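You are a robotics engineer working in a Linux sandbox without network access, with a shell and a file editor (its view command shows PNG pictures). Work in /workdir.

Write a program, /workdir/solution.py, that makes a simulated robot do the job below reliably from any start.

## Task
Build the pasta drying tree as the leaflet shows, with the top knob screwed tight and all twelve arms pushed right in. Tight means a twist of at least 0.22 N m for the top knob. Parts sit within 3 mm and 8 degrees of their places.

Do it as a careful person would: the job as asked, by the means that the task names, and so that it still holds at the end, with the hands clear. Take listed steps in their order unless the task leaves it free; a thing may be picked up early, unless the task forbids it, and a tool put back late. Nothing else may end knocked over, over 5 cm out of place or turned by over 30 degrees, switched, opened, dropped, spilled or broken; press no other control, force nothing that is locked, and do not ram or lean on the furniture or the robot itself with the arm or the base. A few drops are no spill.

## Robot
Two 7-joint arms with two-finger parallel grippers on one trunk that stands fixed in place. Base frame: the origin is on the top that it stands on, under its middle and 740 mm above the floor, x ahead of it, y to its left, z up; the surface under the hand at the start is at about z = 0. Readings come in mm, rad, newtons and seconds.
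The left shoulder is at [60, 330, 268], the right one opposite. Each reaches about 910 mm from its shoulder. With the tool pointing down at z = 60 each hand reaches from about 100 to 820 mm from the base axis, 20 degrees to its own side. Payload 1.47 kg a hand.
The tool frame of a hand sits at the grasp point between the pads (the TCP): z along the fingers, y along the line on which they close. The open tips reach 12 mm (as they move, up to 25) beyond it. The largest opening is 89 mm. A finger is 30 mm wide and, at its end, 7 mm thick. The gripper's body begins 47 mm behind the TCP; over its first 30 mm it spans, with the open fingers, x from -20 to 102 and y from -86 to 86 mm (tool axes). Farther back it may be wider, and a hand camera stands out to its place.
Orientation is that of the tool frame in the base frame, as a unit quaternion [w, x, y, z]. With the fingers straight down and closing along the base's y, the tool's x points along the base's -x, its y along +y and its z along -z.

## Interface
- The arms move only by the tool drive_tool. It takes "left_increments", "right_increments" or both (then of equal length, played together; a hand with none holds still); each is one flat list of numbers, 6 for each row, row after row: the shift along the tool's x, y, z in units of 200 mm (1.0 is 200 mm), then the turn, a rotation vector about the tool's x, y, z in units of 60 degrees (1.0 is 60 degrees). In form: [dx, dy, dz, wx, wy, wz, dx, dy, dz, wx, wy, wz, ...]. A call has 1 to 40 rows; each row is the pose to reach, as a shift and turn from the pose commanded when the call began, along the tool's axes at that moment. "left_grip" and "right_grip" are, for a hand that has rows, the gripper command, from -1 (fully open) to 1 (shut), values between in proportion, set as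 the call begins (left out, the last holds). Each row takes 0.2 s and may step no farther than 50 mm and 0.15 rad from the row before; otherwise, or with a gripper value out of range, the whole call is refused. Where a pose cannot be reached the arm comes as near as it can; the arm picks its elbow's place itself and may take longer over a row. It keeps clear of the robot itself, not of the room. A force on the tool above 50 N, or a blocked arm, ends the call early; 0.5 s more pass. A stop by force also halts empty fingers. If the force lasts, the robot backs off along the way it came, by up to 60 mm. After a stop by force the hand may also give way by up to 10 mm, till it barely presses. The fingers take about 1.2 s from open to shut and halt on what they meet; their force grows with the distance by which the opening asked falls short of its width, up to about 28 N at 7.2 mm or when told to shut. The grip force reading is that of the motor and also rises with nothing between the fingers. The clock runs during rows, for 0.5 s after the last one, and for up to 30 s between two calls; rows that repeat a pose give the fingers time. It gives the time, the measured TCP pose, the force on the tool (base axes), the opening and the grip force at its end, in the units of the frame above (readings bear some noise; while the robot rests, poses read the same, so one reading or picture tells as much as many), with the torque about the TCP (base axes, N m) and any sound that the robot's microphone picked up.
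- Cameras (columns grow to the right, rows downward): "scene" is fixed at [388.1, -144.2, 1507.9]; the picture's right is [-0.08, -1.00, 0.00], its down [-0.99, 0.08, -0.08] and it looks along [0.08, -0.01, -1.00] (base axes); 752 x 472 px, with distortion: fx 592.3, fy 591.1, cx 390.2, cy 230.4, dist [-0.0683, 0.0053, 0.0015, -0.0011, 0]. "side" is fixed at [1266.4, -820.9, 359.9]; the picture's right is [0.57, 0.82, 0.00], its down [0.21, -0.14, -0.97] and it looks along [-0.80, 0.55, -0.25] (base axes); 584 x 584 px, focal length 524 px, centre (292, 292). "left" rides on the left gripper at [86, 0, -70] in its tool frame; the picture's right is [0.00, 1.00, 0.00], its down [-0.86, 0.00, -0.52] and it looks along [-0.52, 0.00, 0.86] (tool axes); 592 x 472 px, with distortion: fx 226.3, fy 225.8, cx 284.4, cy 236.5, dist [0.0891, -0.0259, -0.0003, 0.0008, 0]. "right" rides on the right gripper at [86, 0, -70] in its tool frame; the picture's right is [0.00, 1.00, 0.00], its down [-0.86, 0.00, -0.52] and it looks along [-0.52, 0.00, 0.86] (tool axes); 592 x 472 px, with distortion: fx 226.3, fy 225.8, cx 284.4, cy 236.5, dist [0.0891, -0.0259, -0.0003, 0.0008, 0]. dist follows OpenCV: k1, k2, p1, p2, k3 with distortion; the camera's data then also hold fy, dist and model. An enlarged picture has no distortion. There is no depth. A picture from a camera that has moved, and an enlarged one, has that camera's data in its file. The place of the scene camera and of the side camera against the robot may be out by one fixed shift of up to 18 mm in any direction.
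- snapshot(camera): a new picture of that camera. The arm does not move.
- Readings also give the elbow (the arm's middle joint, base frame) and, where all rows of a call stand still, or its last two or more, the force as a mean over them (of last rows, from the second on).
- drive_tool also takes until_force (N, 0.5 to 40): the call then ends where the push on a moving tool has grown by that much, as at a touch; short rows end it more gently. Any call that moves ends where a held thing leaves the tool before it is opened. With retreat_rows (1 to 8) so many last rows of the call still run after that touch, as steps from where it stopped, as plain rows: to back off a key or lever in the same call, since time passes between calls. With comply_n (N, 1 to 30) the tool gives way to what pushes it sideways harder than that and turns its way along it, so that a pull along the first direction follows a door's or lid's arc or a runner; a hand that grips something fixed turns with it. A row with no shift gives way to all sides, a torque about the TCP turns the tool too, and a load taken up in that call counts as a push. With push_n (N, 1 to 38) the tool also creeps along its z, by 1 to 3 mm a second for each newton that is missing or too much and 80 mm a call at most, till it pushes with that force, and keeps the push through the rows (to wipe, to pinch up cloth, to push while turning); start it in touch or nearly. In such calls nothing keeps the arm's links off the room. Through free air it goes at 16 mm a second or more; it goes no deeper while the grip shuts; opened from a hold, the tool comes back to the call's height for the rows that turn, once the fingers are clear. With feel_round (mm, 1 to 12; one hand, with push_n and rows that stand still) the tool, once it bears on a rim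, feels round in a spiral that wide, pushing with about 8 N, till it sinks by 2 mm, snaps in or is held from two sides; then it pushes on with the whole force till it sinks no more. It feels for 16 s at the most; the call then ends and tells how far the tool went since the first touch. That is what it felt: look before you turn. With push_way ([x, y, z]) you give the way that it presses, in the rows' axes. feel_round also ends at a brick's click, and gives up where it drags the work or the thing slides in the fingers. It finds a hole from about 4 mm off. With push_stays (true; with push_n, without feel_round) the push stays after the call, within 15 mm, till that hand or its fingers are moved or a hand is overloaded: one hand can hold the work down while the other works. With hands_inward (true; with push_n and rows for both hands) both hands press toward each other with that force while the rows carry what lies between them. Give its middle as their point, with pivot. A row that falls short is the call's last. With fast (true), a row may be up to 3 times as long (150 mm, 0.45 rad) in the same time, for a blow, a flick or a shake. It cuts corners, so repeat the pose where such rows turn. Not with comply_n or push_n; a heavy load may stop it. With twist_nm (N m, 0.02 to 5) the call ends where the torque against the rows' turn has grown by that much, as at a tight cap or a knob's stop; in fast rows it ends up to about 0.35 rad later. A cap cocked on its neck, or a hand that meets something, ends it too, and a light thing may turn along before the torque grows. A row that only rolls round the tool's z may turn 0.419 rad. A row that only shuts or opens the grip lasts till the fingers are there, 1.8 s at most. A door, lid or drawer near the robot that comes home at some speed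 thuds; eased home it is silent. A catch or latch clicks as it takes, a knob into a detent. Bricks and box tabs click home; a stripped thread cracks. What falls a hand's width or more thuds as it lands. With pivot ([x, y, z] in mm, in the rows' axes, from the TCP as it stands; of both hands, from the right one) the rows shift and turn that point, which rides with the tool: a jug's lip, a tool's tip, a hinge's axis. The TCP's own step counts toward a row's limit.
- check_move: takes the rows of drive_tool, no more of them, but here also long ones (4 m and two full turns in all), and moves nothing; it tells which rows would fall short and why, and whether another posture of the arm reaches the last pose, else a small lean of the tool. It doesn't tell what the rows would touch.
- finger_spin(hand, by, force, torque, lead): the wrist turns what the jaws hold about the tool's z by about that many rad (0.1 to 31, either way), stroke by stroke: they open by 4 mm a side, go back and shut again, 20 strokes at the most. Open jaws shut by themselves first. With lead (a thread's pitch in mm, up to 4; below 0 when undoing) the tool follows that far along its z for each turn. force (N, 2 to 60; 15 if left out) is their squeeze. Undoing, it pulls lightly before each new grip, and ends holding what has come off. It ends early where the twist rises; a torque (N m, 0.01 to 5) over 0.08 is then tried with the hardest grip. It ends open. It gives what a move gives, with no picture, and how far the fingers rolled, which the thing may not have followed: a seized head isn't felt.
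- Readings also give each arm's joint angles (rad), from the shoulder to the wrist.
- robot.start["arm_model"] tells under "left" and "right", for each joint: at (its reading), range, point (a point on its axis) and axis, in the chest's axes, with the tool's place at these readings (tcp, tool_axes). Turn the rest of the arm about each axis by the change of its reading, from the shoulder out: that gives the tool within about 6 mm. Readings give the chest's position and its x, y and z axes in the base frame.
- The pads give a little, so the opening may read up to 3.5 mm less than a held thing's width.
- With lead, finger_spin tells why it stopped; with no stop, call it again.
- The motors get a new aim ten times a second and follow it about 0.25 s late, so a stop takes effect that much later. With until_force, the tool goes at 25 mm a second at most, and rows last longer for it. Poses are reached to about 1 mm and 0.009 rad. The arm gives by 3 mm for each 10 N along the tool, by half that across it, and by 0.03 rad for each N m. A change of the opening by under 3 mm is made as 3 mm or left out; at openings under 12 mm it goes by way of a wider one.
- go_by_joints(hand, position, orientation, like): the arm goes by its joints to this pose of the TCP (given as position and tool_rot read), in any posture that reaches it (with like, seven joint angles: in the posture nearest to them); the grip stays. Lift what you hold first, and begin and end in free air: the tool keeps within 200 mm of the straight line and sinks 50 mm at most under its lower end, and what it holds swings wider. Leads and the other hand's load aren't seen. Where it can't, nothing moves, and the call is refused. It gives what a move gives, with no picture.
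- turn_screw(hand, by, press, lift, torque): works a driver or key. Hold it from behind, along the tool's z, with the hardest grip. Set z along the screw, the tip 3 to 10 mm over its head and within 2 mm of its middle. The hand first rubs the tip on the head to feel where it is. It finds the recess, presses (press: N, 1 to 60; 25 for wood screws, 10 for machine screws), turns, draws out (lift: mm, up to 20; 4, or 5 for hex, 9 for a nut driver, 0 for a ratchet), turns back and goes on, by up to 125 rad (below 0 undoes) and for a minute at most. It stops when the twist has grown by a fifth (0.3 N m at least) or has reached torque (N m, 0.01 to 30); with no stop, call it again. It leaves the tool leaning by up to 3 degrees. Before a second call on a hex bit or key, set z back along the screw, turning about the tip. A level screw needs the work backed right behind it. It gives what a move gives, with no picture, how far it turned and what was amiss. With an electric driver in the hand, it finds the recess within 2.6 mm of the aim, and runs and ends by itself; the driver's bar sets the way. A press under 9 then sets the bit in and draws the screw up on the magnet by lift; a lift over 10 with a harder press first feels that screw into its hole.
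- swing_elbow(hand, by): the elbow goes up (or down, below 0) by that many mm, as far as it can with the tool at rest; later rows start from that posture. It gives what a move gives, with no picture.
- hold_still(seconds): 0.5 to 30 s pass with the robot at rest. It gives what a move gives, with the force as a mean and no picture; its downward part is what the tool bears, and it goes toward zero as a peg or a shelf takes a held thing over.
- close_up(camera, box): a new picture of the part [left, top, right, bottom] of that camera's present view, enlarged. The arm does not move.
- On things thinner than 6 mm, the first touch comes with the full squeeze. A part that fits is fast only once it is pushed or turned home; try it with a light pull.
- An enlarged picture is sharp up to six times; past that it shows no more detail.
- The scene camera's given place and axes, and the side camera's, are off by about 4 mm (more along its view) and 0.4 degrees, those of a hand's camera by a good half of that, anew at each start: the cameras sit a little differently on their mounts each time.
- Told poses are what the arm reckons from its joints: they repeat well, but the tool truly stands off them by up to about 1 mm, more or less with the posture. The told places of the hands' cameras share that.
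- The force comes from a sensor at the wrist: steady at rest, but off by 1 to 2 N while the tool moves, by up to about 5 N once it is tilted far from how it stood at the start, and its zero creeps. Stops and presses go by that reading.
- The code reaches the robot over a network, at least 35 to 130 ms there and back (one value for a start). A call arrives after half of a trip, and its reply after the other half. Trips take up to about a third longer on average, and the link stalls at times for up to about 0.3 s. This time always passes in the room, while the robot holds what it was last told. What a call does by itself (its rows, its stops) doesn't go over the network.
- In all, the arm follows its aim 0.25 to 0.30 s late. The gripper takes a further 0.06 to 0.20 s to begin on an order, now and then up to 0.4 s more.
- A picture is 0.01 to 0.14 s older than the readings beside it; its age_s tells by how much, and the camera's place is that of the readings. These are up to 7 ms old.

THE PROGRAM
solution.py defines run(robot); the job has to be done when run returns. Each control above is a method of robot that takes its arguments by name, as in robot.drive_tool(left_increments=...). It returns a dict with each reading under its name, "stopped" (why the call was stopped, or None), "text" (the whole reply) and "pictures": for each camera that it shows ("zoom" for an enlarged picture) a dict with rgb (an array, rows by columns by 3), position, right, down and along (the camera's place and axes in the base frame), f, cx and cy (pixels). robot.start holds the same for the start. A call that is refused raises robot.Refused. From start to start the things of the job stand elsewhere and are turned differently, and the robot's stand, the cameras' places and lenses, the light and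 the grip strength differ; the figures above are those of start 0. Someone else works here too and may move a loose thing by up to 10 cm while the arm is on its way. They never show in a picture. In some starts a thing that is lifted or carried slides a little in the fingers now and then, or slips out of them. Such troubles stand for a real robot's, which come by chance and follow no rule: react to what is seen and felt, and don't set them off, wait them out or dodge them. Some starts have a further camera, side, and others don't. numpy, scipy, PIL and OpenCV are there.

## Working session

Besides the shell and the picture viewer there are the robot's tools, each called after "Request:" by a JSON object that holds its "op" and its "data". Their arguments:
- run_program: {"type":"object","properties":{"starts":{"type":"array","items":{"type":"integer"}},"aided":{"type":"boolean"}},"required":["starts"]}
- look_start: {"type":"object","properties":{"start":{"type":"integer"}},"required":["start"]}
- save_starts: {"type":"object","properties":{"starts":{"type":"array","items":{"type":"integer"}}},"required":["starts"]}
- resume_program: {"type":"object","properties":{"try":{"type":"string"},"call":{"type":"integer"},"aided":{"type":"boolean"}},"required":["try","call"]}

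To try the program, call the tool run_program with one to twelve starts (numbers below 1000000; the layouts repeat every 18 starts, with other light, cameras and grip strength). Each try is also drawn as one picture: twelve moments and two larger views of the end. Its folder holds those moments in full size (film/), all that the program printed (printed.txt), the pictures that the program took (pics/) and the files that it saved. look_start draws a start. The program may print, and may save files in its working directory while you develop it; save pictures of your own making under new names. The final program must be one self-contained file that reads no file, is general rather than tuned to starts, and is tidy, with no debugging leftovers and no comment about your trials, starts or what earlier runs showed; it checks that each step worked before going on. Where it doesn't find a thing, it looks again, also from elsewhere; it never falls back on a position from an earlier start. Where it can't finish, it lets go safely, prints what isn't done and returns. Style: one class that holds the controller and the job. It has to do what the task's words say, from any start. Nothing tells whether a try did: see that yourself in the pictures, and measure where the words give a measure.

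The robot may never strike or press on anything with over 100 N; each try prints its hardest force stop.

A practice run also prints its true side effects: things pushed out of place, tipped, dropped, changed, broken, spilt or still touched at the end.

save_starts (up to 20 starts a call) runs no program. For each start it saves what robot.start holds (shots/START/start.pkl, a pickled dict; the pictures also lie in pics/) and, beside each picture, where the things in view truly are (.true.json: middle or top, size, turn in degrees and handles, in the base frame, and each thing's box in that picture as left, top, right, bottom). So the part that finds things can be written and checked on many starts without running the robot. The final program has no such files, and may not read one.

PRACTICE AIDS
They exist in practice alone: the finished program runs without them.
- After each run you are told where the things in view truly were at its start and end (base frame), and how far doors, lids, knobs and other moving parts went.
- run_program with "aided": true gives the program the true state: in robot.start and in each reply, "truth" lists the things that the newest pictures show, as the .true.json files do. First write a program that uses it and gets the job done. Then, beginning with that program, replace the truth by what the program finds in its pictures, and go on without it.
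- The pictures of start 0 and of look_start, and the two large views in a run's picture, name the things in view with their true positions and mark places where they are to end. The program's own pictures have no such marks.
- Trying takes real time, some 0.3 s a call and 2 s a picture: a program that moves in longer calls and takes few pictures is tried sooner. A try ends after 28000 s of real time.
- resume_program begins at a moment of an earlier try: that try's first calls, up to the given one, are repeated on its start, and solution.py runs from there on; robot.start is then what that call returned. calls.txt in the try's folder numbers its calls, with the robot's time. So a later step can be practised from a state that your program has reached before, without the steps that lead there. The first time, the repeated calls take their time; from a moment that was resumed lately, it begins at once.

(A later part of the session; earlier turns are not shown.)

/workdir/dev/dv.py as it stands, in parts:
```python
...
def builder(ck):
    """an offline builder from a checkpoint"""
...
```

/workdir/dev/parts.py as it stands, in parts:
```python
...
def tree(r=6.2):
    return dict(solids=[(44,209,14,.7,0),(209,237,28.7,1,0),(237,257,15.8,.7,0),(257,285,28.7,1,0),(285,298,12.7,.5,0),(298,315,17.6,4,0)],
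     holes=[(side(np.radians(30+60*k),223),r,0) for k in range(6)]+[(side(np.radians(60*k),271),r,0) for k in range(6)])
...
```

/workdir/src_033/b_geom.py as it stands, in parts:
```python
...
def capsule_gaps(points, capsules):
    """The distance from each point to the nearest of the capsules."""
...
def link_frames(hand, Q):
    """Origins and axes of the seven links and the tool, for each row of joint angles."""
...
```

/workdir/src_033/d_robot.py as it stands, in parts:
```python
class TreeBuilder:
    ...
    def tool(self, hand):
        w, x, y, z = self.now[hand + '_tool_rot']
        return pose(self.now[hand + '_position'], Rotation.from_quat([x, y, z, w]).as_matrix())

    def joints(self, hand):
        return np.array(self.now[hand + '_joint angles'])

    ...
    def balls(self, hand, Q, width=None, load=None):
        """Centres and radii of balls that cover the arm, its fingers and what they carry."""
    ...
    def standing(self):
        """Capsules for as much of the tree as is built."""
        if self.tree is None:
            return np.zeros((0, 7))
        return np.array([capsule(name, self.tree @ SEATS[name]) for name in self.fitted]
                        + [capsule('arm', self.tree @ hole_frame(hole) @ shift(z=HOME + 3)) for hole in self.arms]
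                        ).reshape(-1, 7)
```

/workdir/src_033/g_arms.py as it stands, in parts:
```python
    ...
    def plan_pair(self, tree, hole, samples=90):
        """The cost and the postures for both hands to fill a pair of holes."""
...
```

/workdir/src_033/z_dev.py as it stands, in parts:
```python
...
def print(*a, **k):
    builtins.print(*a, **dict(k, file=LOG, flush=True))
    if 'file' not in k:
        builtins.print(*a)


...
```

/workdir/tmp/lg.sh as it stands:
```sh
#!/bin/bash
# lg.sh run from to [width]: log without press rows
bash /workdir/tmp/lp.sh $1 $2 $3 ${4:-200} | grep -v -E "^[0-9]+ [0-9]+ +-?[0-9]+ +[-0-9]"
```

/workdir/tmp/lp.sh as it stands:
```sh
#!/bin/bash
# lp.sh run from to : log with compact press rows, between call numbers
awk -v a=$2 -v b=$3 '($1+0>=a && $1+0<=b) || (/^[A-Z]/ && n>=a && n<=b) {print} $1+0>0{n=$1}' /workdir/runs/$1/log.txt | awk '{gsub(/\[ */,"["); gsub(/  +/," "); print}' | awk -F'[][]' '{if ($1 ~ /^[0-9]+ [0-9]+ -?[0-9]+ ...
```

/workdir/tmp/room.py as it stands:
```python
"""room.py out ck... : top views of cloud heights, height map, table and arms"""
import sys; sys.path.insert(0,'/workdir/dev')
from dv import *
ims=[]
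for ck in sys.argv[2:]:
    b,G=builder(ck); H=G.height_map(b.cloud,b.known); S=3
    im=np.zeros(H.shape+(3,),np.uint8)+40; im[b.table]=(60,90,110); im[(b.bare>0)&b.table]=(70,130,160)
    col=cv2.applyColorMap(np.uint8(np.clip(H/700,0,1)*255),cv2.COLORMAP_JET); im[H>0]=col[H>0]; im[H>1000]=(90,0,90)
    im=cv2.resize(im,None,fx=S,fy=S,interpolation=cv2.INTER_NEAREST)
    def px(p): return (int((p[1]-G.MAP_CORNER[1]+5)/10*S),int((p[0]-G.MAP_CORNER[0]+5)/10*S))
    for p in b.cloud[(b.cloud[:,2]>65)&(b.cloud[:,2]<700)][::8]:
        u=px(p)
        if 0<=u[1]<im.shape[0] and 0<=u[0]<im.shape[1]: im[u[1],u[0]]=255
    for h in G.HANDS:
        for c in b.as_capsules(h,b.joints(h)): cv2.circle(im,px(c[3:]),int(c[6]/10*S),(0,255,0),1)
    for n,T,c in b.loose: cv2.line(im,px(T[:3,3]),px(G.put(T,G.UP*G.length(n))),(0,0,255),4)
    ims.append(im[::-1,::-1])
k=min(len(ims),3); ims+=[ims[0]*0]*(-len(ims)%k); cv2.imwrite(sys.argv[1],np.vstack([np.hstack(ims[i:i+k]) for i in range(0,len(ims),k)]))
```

```bash
cd /workdir; cat > tmp/t60.py <<'E'
import sys; sys.path.insert(0,'/workdir/dev')
from dv import *
b,G=builder('/workdir/runs/033_start111/ck0343.pkl')
for hand in G.HANDS:
    q=b.joints(hand); print(hand,q,b.tool(hand)[:3,3],G.link_frames(hand,q)[0][0,3])
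(cl,rl),(cr,rr)=[b.balls(h,b.joints(h)) for h in G.HANDS]
d=np.linalg.norm(cl[0][:,None]-cr[0][None],axis=2)-rl[:,None]-rr[None]
for k in np.argsort(d.ravel())[:8]:
    i,j=np.unravel_index(k,d.shape); print(i,j,d[i,j].round(1),cl[0][i].round(),cr[0][j].round())
print(b.tree[:3,3],b.ease)
cost,ways=b.plan_pair(b.tree,11); print(cost)
for s in range(4):
    (cl,rl),(cr,rr)=[b.balls(h,ways[h][s]) for h in G.HANDS]
    d=np.linalg.norm(cl[0][:,None]-cr[0][None],axis=2)-rl[:,None]-rr[None]; d=d[7:28,7:28]
    i,j=np.unravel_index(np.argmin(d),d.shape); print(s,i+7,j+7,d.min())
E
python3 tmp/t60.py; bash tmp/lg.sh 033_start111 300 360 220
```

```text
left [ 0.3   0.12  1.11  1.98 -0.65  0.83  1.16] [ 229.8 -212.3  276.2] [100.27 268.27 556.4 ]
right [-0.87  0.22  0.7   1.7   0.08  1.74 -2.69] [ 464.  -382.9  269.8] [ 152.68 -387.38  544.99]
30 5 9.4 [ 188. -231.  318.] [ 127. -293.  336.]
30 4 12.1 [ 188. -231.  318.] [ 121. -278.  268.]
24 5 13.3 [ 188. -207.  341.] [ 127. -293.  336.]
29 4 22.5 [ 209. -224.  295.] [ 121. -278.  268.]
22 5 25.7 [ 184. -181.  373.] [ 127. -293.  336.]
24 4 25.8 [ 188. -207.  341.] [ 121. -278.  268.]
29 5 34.5 [ 209. -224.  295.] [ 127. -293.  336.]
28 4 40.8 [ 228. -221.  271.] [ 121. -278.  268.]
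[ 365.28 -271.59    0.  ] [30.   30.   30.   30.   30.    9.05  2.83  4.11  3.06  2.53  9.25]
1.8540155492249233
0 21 7 139.4996659102919
1 26 26 103.40852437426594
2 26 7 170.62410463020151
3 19 8 111.96395662883126
303 486 locate right [-1.05 0.07 -0.41] [0.25 0.19 -2. ] [0.9]
307 494 torque [-0.08, 0.02, -0.53] [0.3 0.8 0.1]
308 495 torque [-0.06, 0.08, 0.03] [0.3 0.1 0. ]
311 498 locate right [-0.81 0.02 -0.13] [0.02 0.07 -1.22] [0.87]
311 498 pair 11 -35 2.7
311 498 choose_arm left 2.33 ('left', array([407.79, 121.72, 22. ]), False)
316 505 measure arm [405.62 121.43 20.84] [132.95 0.5 ] [0.75, 0.59, 0.91] (0.91, 20.8, 0.5) True
318 509 ! drive_tool stopped in row 14 (left hand): the force on the tool changed by as much as was asked
320 512 take left arm [1.51 0. -2.52] 12.0
322 514 choose_arm right 0.82 ('right', array([638.69, -376.86, 22. ]), False)
328 523 measure arm [640.54 -376.66 22. ] [122.82 0. ] [0.91, 0.55] (0.94, 21.6, 0.0) True
331 529 take right arm [0.76 -0.01 -0.95] 12.0
333 531 face 11 2.29
343 549 ! drive_tool left hand out of reach, approached as far as the arm can: row 4 (row 4: the arm would meet the other arm; short by 9.0 mm and 0.0 rad)
Could not push in 12 arms: the left hand did not get to its place
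343 549 == push in 12 arms cpu 25 real 802 mem 334
343 549 pair 11 -35 2.7
343 549 face 11 1.85
346 553 ! drive_tool left hand out of reach, approached as far as the arm can: row 4 (row 4: the arm would meet the other arm; short by 9.0 mm and 0.0 rad)
Could not push in 12 arms: the left hand did not get to its place
346 553 == push in 12 arms cpu 26 real 810 mem 334
346 553 ease [30. 30. 30. 30. 30. 8.5 2. 3.5 2.5 1.9 8.6]
346 553 pair 11 -35 2.08
346 553 face 11 1.85
349 558 ! drive_tool left hand out of reach, approached as far as the arm can: row 4 (row 4: the arm would meet the other arm; short by 9.0 mm and 0.0 rad)
Could not push in 12 arms: the left hand did not get to its place
349 558 == push in 12 arms cpu 27 real 818 mem 334
349 558 ease [30. 30. 30. 30. 30. 8.5 2. 3.5 2.5 1.9 8.6]
349 558 pair 11 -35 2.08
349 558 face 11 1.85
352 563 ! drive_tool left hand out of reach, approached as far as the arm can: row 4 (row 4: the arm would meet the other arm; short by 9.0 mm and 0.0 rad)
Could not push in 12 arms: the left hand did not get to its place
352 563 == push in 12 arms cpu 29 real 827 mem 334
352 563 ease [30. 30. 30. 30. 30. 8.5 2. 3.5 2.5 1.9 8.6]
352 563 pair 11 -35 2.08
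352 563 face 11 1.85
355 568 ! drive_tool left hand out of reach, approached as far as the arm can: row 4 (row 4: the arm would meet the other arm; short by 9.0 mm and 0.0 rad)
Could not push in 12 arms: the left hand did not get to its place
355 568 == push in 12 arms cpu 30 real 834 mem 334
355 568 ease [30. 30. 30. 30. 30. 8.5 2. 3.5 2.5 1.9 8.6]
355 568 pair 11 -35 2.08
355 568 face 11 1.85
358 572 ! drive_tool left hand out of reach, approached as far as the arm can: row 4 (row 4: the arm would meet the other arm; short by 9.0 mm and 0.0 rad)
Could not push in 12 arms: the left hand did not get to its place
358 572 == push in 12 arms cpu 31 real 841 mem 334
358 572 ease [30. 30. 30. 30. 30. 8.5 2. 3.5 2.5 1.9 8.6]
358 572 pair 11 -35 2.08
358 572 face 11 1.85
```

```bash
cd /workdir; bash tmp/lg.sh 033_start109 1400 1520 200; ls runs/033_start109/ck* | tail -20; cat runs/033_start109/printed.txt | tail -30
```

```text
1401 1993 found [('arm', 0.99)]
1401 1993 glance [380. 570. 0.] left 0.2
1406 1998 found []
1406 1998 glance [380. 210. 0.] left 1.24
1411 2004 found [('arm', 0.98)]
1411 2004 glance [-160. 20. 0.] left 4.02
1417 2012 found []
1417 2012 glance [380. 240. 0.] left 1.89
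1423 2019 found [('arm', 1.0)]
1423 2019 glance [20. 760. 0.] left 0.38
1429 2027 found []
1429 2027 pair 10 -78 0.74
1429 2027 choose_arm left -4.4 ('left', array([299.58, 65.89, 22. ]), False)
1439 2045 measure arm [298.84 65.68 22. ] [90.17 0. ] [0.94, 0.55] (0.98, 21.6, -0.0) True
1442 2052 take left arm [0.27 0.02 -1.23] 12.1
1444 2055 choose_arm right inf []
Could not push in 2 arms: the right hand did not get an arm
1444 2055 == push in 2 arms cpu 115 real 3499 mem 383
1444 2055 glance [350. 530. 0.] right 3.28
1453 2067 found []
1453 2067 glance [370. 100. 0.] right 0.21
1458 2072 found []
1458 2072 glance [460. 420. 0.] right 5.14
1463 2078 found []
1463 2078 glance [420. 650. 0.] left inf
1463 2078 glance [420. 650. 0.] right inf
1463 2078 glance [290. 380. 0.] right 2.62
1469 2084 found []
1469 2084 glance [470. 330. 0.] right 3.38
1474 2089 found [('arm', 0.3), ('arm', 0.19)]
1474 2089 takes arm True None [('right', inf)]
1474 2089 takes arm True None [('right', inf)]
1474 2089 glance [380. 700. 0.] left inf
1474 2089 glance [380. 700. 0.] right inf
1474 2089 takes arm True None [('right', inf)]
1474 2089 takes arm True None [('right', inf)]
1474 2089 glance [360. 300. 0.] right 2.74
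1479 2094 found [('arm', 0.21), ('arm', 0.21), ('arm', 0.21), ('arm', 0.19)]
1479 2094 takes arm True None [('right', inf)]
1479 2094 takes arm True None [('right', inf)]
1479 2094 takes arm True None [('right', inf)]
1479 2094 glance [-30. 410. 0.] right 1.69
1481 2100 no route right [0.52 0.03 1.22 1.51 0.08 1.19 -0.1 ] True
1482 2102 no route right [0.52 0.03 1.22 1.51 0.08 1.19 -0.1 ] True
1483 2104 no route right [0.42 0.56 1.79 1.47 -0.63 1.33 0.31] True
1484 2106 no route right [0.42 0.56 1.79 1.47 -0.63 1.33 0.31] True
1485 2107 no route right [-2.63 -0.03 -1.92 1.51 0.08 1.19 -0.1 ] True
1486 2108 no route right [-2.63 -0.03 -1.92 1.51 0.08 1.19 -0.1 ] True
1486 2108 glance [-30. 410. 0.] left inf
1486 2108 takes arm True None [('right', inf)]
1486 2108 takes arm True None [('right', inf)]
1486 2108 takes arm True None [('right', inf)]
1486 2108 ease [30. 30. 7.2 1. 0.8 0.4 0.7 6.8 30. 30. 30. ]
1486 2108 pair 10 -78 0.61
1486 2108 choose_arm right 142.74 ('left', array([432.46, 751.55, 6. ]), True)
1486 2108 put_away left right arm [299.85 64.31 22. ]
1488 2117 ! go_by_joints the left upper arm leant on something, up to 38 N | stopped (left hand): the arm was blocked (upper arm on something outside)
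1489 2119 ! drive_tool the left upper arm leant on something, up to 13 N
Could not push in 2 arms: the left arm met something
1489 2119 == push in 2 arms cpu 132 real 3605 mem 409
1489 2119 takes arm True None [('right', inf)]
1489 2119 takes arm True None [('right', inf)]
1489 2119 takes arm True None [('right', inf)]
1489 2119 glance [500. 530. 0.] right 3.62
1494 2124 found []
1494 2124 takes arm True None [('right', inf)]
1494 2124 takes arm True None [('right', inf)]
1494 2124 takes arm True None [('right', inf)]
1494 2124 takes arm True None [('right', inf)]
1494 2124 takes arm True None [('right', inf)]
1494 2124 takes arm True None [('right', inf)]
1494 2124 glance [210. 690. 0.] right 5.21
1500 2131 found []
1500 2131 takes arm True None [('right', inf)]
1500 2131 takes arm True None [('right', inf)]
1500 2131 takes arm True None [('right', inf)]
1500 2131 glance [450. 290. 0.] right 3.58
1505 2138 found []
1505 2138 takes arm True None [('right', inf)]
1505 2138 takes arm True None [('right', inf)]
1505 2138 takes arm True None [('right', inf)]
1505 2138 glance [-40. 240. 0.] right 1.77
1514 2150 found []
1514 2150 takes arm True None [('right', inf)]
1514 2150 takes arm True None [('right', inf)]
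1514 2150 takes arm True None [('right', inf)]
1514 2150 glance [400. 280. 0.] right 3.39
1519 2156 found []
1519 2156 takes arm True None [('right', inf)]
1519 2156 takes arm True None [('right', inf)]
1519 2156 takes arm True None [('right', inf)]
1519 2156 glance [30. 40. 0.] right 0.3
runs/033_start109/ck0375.pkl
runs/033_start109/ck0528.pkl
runs/033_start109/ck0652.pkl
runs/033_start109/ck0783.pkl
runs/033_start109/ck0818.pkl
runs/033_start109/ck0840.pkl
runs/033_start109/ck0864.pkl
runs/033_start109/ck0887.pkl
runs/033_start109/ck0909.pkl
runs/033_start109/ck1031.pkl
runs/033_start109/ck1140.pkl
runs/033_start109/ck1279.pkl
runs/033_start109/ck1365.pkl
runs/033_start109/ck1444.pkl
runs/033_start109/ck1489.pkl
runs/033_start109/ck1593.pkl
runs/033_start109/ck1677.pkl
runs/033_start109/ck1764.pkl
runs/033_start109/ck1827.pkl
runs/033_start109/ck1884.pkl
Could not fit the walnut: the right hand did not get hold of the walnut
Could not push in 6 arms: the right hand did not get hold of the arm
Could not push in 6 arms: the right hand did not get hold of the arm
Could not push in 6 arms: the right hand did not get hold of the arm
Could not push in 6 arms: the right hand did not get hold of the arm
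Could not push in 6 arms: the right hand did not get hold of the arm
Could not push in 4 arms: an arm did not go into its hole
Could not push in 2 arms: the arm is not in the left hand as it should be
Could not push in 2 arms: the right hand did not get an arm
Could not push in 2 arms: the left arm met something
Could not push in 2 arms: the arm is not where it was
Could not push in 2 arms: the left hand did not get an arm
Could not push in 2 arms: the left hand did not get an arm
Could not push in 2 arms: the left hand did not get an arm
Could not push in 2 arms: the left hand did not get an arm
Could not push in 2 arms: the left hand did not get an arm
Not done: push in 2 arms
```

```bash
cd /workdir; cat > tmp/t61.py <<'E'
import sys; sys.path.insert(0,'/workdir/dev')
from dv import *
b,G=builder('/workdir/runs/033_start109/ck1489.pkl')
for hand in G.HANDS:
    q=b.joints(hand); print(hand,q,b.tool(hand)[:3,3],G.link_frames(hand,q)[0][0,3])
    centres,radii=b.balls(hand,q)
    cells=((centres[:,5:]-G.MAP_CORNER)/10).reshape(-1,3).T
    print('room',(G.ndimage.map_coordinates(b.room,cells,order=1,mode='nearest')-radii[5:]).round())
    print('tree',(G.capsule_gaps(centres[:,4:],b.standing())-radii[4:]).round())
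    print('mast',(G.capsule_gaps(centres[:,4:],G.MAST)-radii[4:]).round())
    print(centres[0,4:10].round())
print(b.tree[:3,3], len(b.dead_ends))
E
python3 tmp/t61.py; sed -n '1484,1490p' runs/033_start109/calls.txt | cut -c1-400; python3 tmp/room.py tmp/room109.png runs/033_start109/ck1489.pkl; ls runs/033_start109/film
```

```text
left [-0.09 -1.11  0.29  1.95  0.46  2.03  0.83] [142.2 149.6 496.4] [-178.55  294.23  442.41]
room [ 80.  65.  66.  28.   8.  25.  47.  64. 109. 158. 216. 258. 231. 269. 303. 316. 327. 335. 346. 365. 325. 442. 416. 372. 381. 391. 366. 358. 353. 373. 372. 372. 372. 371. 371. 372. 372. 373. 372. 367. 361. 355. 350.
 344. 338.]
tree [[120. 193. 252. 315. 361. 403. 408. 426. 440. 445. 436. 429. 437. 457. 452. 445. 401. 358. 322. 301. 302. 334. 290. 321. 243. 265. 291. 242. 264. 289. 185. 191. 198. 204. 211. 218. 226. 233. 240. 248. 255. 263. 271.
  278. 286. 294.]]
mast [[187. 173. 202. 240. 231. 224. 297. 261. 199. 160. 182. 226. 227. 157. 170. 184. 194. 203. 209. 232. 228. 195. 326. 296. 240. 239. 243. 240. 241. 247. 306. 298. 291. 284. 277. 270. 263. 256. 249. 242. 235. 227. 220.
  213. 206. 199.]]
[[  67.  250.  268.]
 [   4.  250.  299.]
 [ -53.  285.  325.]
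 [-110.  315.  352.]
 [-148.  305.  398.]
 [-179.  294.  442.]]
right [ 0.97 -0.05  0.09  1.55  0.04  1.24  0.38] [316.7 146.6 465.8] [  77.9  -295.63  563.13]
room [114. 153. 209. 258. 274. 337. 372. 366. 370. 420. 485. 511. 448. 469. 485. 497. 483. 457. 447. 447. 435. 527. 518. 419. 431. 446. 419. 431. 446.]
tree [[474. 485. 501. 530. 527. 525. 536. 516. 491. 463. 436. 419. 387. 372. 375. 379. 334. 290. 253. 232. 232. 245. 239. 268. 177. 201. 225. 176. 201. 224.]]
mast [[201. 213. 249. 288. 278. 260. 333. 311. 257. 225. 256. 310. 326. 262. 281. 299. 320. 338. 350. 373. 359. 336. 459. 433. 402. 402. 401. 376. 366. 364.]]
[[  -6. -285.  268.]
 [  -4. -290.  338.]
 [  28. -315.  398.]
 [  55. -337.  458.]
 [  66. -318.  514.]
 [  78. -296.  563.]]
[410.47 279.52   0.  ] 6
1484 2105.6 s go_by_joints
1485 2107.2 s go_by_joints
1486 2108.3 s go_by_joints
1487 2115.9 s go_by_joints
1488 2117.4 s go_by_joints
1489 2119.1 s drive_tool
1490 2121.6 s go_by_joints
00_0s.png
01_77s.png
02_135s.png
03_272s.png
04_518s.png
05_722s.png
06_986s.png
07_1213s.png
08_1653s.png
09_2255s.png
10_2501s.png
11_2798s.png
```

View /workdir/tmp/room109.png

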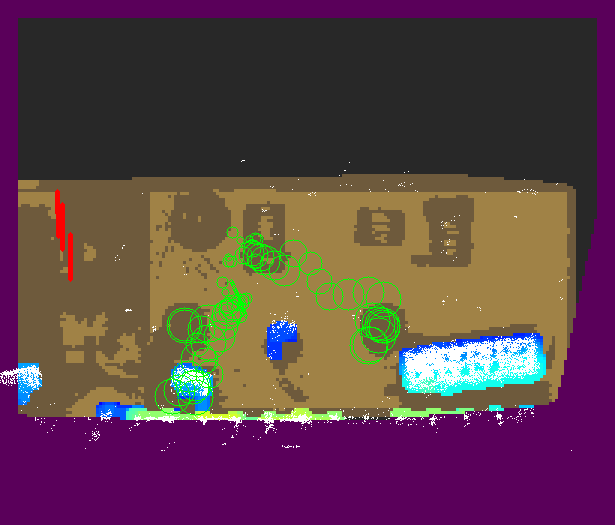

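View /workdir/runs/033_start109/film.png

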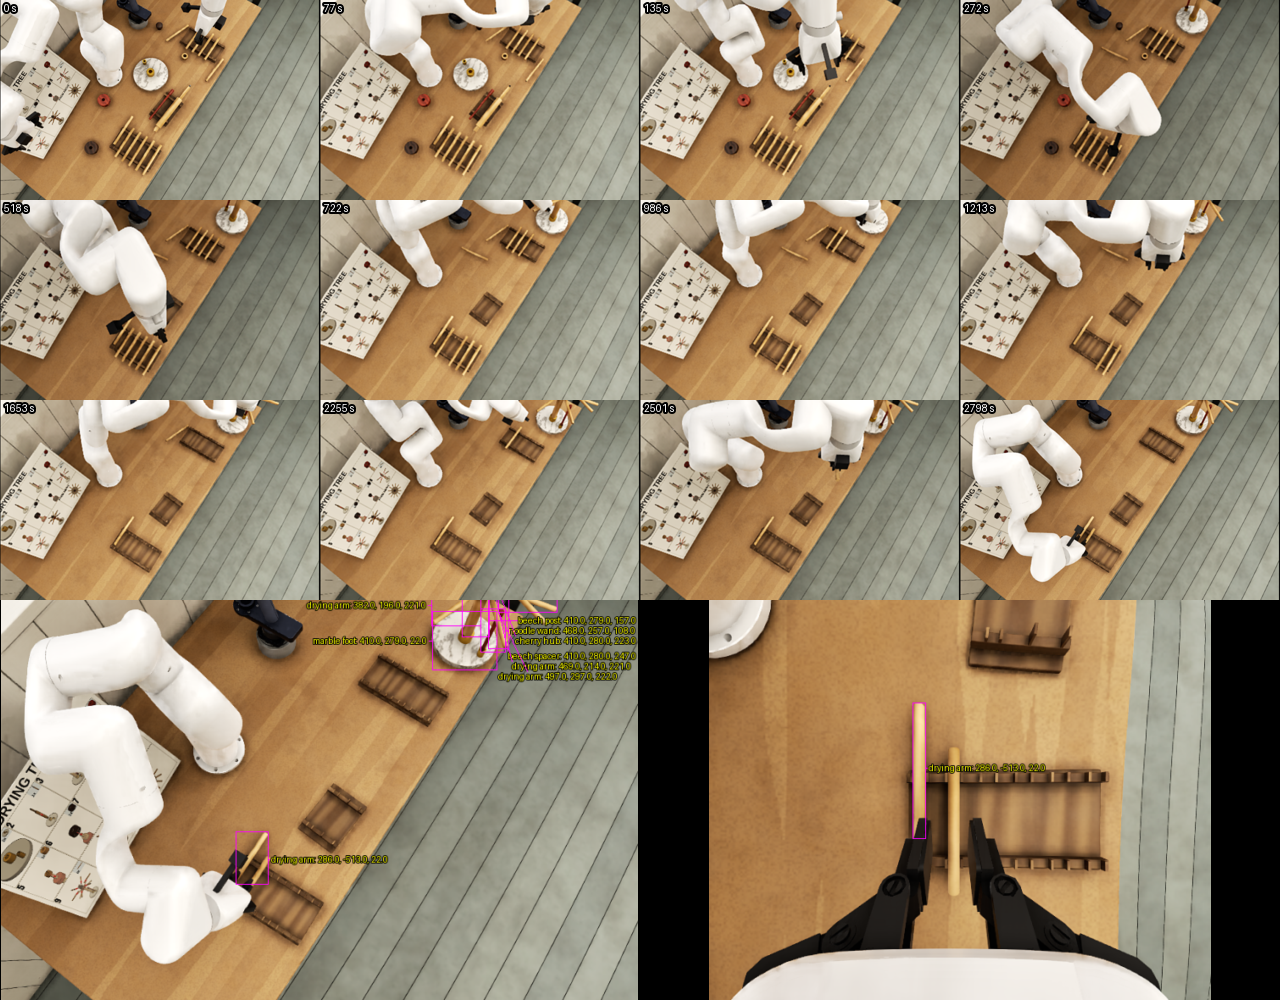

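```bash
cd /workdir; grep -n "take\|Could\|site\|measure" runs/033_start110/log.txt | head -70 | cut -c1-200; ls runs/033_start110/fit* | head -20
```

```text
8:22 25   takes arm True None [('left', 3.2), ('right', 1.8)]
9:31 45 measure arm [108.03  95.39   6.  ] [99.45  0.  ] [0.48, 0.89] (0.9, 7.9, 2.0) True
10:31 45   takes arm True None [('left', inf), ('right', 4.3)]
11:38 54 measure arm [  83.45 -493.3    12.73] [141.2   -0.37] [0.7, 0.82, 0.97] (0.97, 12.7, -0.4) True
12:38 54   takes arm True None [('left', inf), ('right', 1.7)]
13:43 61 measure arm [ 311.35 -676.02    6.  ] [82.72  0.  ] [0.59, 0.95] (0.95, 7.4, -1.7) True
16:43 61 site [170. -20.   0.] 16.93 8.76 92.2
17:43 61 site [140. -50.   0.] 17.04 13.99 89.44
18:43 61   takes arm True None [('left', 3.3), ('right', 1.2)]
19:50 72 measure arm [107.99  94.82   6.  ] [99.5  0. ] [0.47, 0.97] (1.0, 7.8, 2.1) True
24:66 92 take right arm [  1.08  -0.52 -43.23] 24.4
25:Could not stand the foot: the right hand did not get hold of the arm
27:68 94 site [150. -60.   0.] 27.96 24.62 76.16
30:Could not stand the foot: no good place for the tree is known
32:74 100 site [120. -80.   0.] 28.51 24.97 89.44
33:74 100   takes foot True {'left': 2.6805003863966, 'right': 3.0354692341478646} [('left', 5.8), ('right', 8.6)]
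34:82 116 measure foot [  10.89 -163.82   22.  ] [62.23  0.  ] [0.91] False True
35:85 123 take left foot [-0.23  0.4  -0.3 ] 40.4
36:95 146 measure foot [120.39 -81.14  22.  ] [62.2  0. ] [0.93] False True
38:95 146   takes arm True None [('left', inf), ('right', 1.0)]
39:95 146   takes arm True None [('left', inf), ('right', 1.0)]
40:100 154 measure arm [ 311.32 -676.46    6.  ] [82.8  0. ] [0.05, 0.92] (0.95, 7.9, 2.0) True
42:104 162 take right arm [ 0.24 -0.16 -2.83] 12.0
46:112 173   takes post False {'left': 0.8414488550048995, 'right': 1.5368230008970445} [('left', 1.9), ('right', 4.5)]
47:112 173   takes post True None [('left', 1.0), ('right', 1.7)]
48:112 173   takes post False {'left': 0.8414488550048995, 'right': 1.5368230008970445} [('left', 1.9), ('right', 4.5)]
49:116 178 measure post [ 266.19 -190.57   30.2 ] [65.63  0.  ] [0.96, 0.62, 0.72, 0.47] (0.97, 30.1, 0.2) True
50:119 185 take left post [ 0.2   0.47 -0.1 ] 27.9
57:135 207   takes wand False {'left': 0.03510775408908635, 'right': 1.8193663535066356} [('left', 2.1), ('right', 4.1)]
58:135 207   takes wand True None [('left', 1.6), ('right', 3.9)]
59:135 207   takes wand False {'left': 0.03510775408908635, 'right': 1.8193663535066356} [('left', 2.1), ('right', 4.1)]
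60:141 216 measure wand [ 209.97 -183.81   20.5 ] [65.53  0.  ] [0.87, 0.61, 0.4, 0.14] (0.89, 21.4, 1.4) True
61:144 222 take left wand [-0.    0.08  0.65] 10.0
68:161 247   takes cherry False {'left': 0.25959675466264154, 'right': 1.8849671781619644} [('left', inf), ('right', 5.7)]
69:161 247   takes cherry True None [('left', 4.1), ('right', 2.7)]
70:161 247   takes cherry False {'left': 0.25959675466264154, 'right': 1.8849671781619644} [('left', inf), ('right', 5.7)]
71:166 255 measure cherry [ 261.16 -421.59   13.96] [4.91 0.  ] [-0.25] False False
72:Could not fit the cherry: the cherry is not where it was
76:176 267   takes cherry False {'left': 0.25963333200076266, 'right': 2.3876417217940915} [('left', inf), ('right', 7.3)]
77:176 267   takes cherry True None [('left', 4.1), ('right', 3.1)]
78:176 267   takes cherry False {'left': 0.25963333200076266, 'right': 2.3876417217940915} [('left', inf), ('right', 7.3)]
79:181 278 measure cherry [ 206.32 -372.45   13.55] [14.19  0.  ] [0.91] False True
80:184 284 take right cherry [ 0.42 -0.43 -0.15] 58.0
85:200 311   takes spacer False {'left': 0.22925877442823903, 'right': 0.6291377667130623} [('left', inf), ('right', inf)]
86:200 311   takes spacer True None [('left', 9.1), ('right', 7.9)]
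87:200 311   takes spacer True None [('left', 9.1), ('right', 7.9)]
88:220 345 measure spacer [-117.8   -41.51   10.23] [-0.02  0.  ] [1.0] False True
90:224 350 take right spacer [ -0.35   0.69 -42.8 ] 47.6
91:Could not fit the spacer: the right hand did not get hold of the spacer
95:242 376   takes spacer False {'left': 0.22925877442823903, 'right': 2.4181799906446084} [('left', inf), ('right', inf)]
96:242 376   takes spacer True None [('left', 8.8), ('right', 8.8)]
97:242 376   takes spacer True None [('left', 8.8), ('right', 8.8)]
98:251 393 measure spacer [-118.28  -41.49   10.15] [0.05 0.  ] [0.98] False True
99:254 399 take left spacer [-0.32 -0.2   0.21] 32.0
105:272 434   takes spacer False {'left': 0.22925877442823903, 'right': 2.4181799906446084} [('left', 0.9), ('right', 3.4)]
106:275 437 measure spacer [299.6   -0.31  10.19] [67.86  0.  ] [0.92] False True
107:278 444 take left spacer [-0.32 -0.28 -0.91] 32.0
112:291 465   takes walnut False {'left': 0.0020904432605096564, 'right': 1.4885024131250284} [('left', inf), ('right', 5.6)]
113:291 465   takes walnut True None [('left', inf), ('right', 3.7)]
114:291 465   takes walnut False {'left': 0.0020904432605096564, 'right': 1.4885024131250284} [('left', inf), ('right', 5.6)]
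115:296 473 measure walnut [  46.62 -592.24   13.27] [1.75 0.  ] [0.86] False True
116:299 480 take right walnut [ 0.16  0.29 -0.03] 57.2
121:316 508   takes knob False {'left': 1.6828110553437403, 'right': 1.7510005389580319} [('left', 8.7), ('right', 5.3)]
122:316 508   takes knob True None [('left', 3.4), ('right', 3.5)]
123:316 508   takes knob False {'left': 1.6828110553437403, 'right': 1.7510005389580319} [('left', 8.7), ('right', 5.3)]
124:325 521 measure knob [-175.96  -38.44   14.83] [0.04 0.  ] [0.96] False True
125:328 528 take right knob [-0.23 -1.19  0.28] 35.2
146:393 685   takes arm True None [('left', 4.3), ('right', 2.1)]
147:399 692 measure arm [108.09  95.12   6.  ] [99.47  0.  ] [0.1, 0.95] (0.96, 6.5, 1.2) True
161:430 740 measure arm [243.61 144.36  22.  ] [82.45  0.  ] [0.97, 0.54] (0.98, 22.0, 0.4) True
runs/033_start110/fit0031_1.jpg
runs/033_start110/fit0038_2.jpg
runs/033_start110/fit0043_3.jpg
runs/033_start110/fit0050_4.jpg
runs/033_start110/fit0082_5.jpg
runs/033_start110/fit0095_6.jpg
runs/033_start110/fit0100_7.jpg
runs/033_start110/fit0108_8.jpg
runs/033_start110/fit0116_9.jpg
runs/033_start110/fit0126_0.jpg
runs/033_start110/fit0126_1.jpg
runs/033_start110/fit0135_2.jpg
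runs/033_start110/fit0141_3.jpg
runs/033_start110/fit0152_4.jpg
runs/033_start110/fit0152_5.jpg
runs/033_start110/fit0161_6.jpg
runs/033_start110/fit0166_7.jpg
runs/033_start110/fit0181_8.jpg
runs/033_start110/fit0194_0.jpg
runs/033_start110/fit0194_9.jpg
```

View /workdir/runs/033_start110/film/00_0s.png

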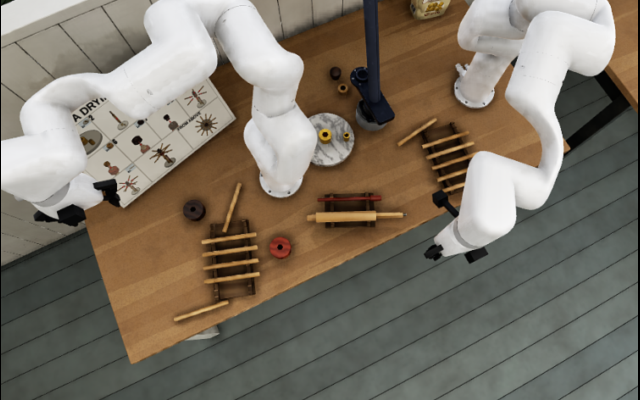

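```bash
cd /workdir; diff -r src src_033 && echo same; sed -n 18,26p runs/033_start110/log.txt | cut -c1-220; sed -n 146,160p runs/033_start110/log.txt | cut -c1-220
```

```text
same
43 61   takes arm True None [('left', 3.3), ('right', 1.2)]
50 72 measure arm [107.99  94.82   6.  ] [99.5  0. ] [0.47, 0.97] (1.0, 7.8, 2.1) True
52 75   ! drive_tool stopped in row 6 (right hand): the force on the tool changed by as much as was asked
56 80   ! drive_tool stopped in row 6 (right hand): the force on the tool changed by as much as was asked
60 85   ! drive_tool stopped in row 11 (right hand): the force on the tool changed by as much as was asked
64 90   ! drive_tool stopped in row 6 (right hand): the force on the tool changed by as much as was asked
66 92 take right arm [  1.08  -0.52 -43.23] 24.4
Could not stand the foot: the right hand did not get hold of the arm
68 94 == stand the foot cpu 16 real 109 mem 333
393 685   takes arm True None [('left', 4.3), ('right', 2.1)]
399 692 measure arm [108.09  95.12   6.  ] [99.47  0.  ] [0.1, 0.95] (0.96, 6.5, 1.2) True
399 692 ease [ 6.8  2.1  9.1 30.  30.  30.  11.4  8.6 30.  30.  30. ]
399 692 turn -5.0 left 0.16
405 703   locate left [-0.24  0.19 -0.64] [ 0.17  0.26 -3.3 ] [0.93]
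409 712   torque [0.07, -0.05, 0.41] [ 0.  -0.2 -0.8]
410 712   torque [0.11, 0.0, -0.15] [ 0.3 -0.7 -1. ]
413 716   locate left [ 0.3  -0.4  -0.56] [ 0.08  0.21 -0.84] [0.91]
413 716 turn 5.0 left 0.03
416 718   locate left [ 0.02  0.12 -0.53] [ 0.15  0.17 -0.07] [0.91]
420 727   torque [0.03, 0.05, -0.35] [ 0.  -0.7 -0.9]
421 728   torque [0.08, -0.04, 0.12] [-0.5 -0.7 -1.1]
424 731   locate left [-0.02  0.33 -0.69] [0.16 0.28 0.18] [0.91]
424 731 pair 5 -151 2.46
424 731 choose_arm left -1.47 ('left', array([242.58, 144.1 ,  22.  ]), False)
```

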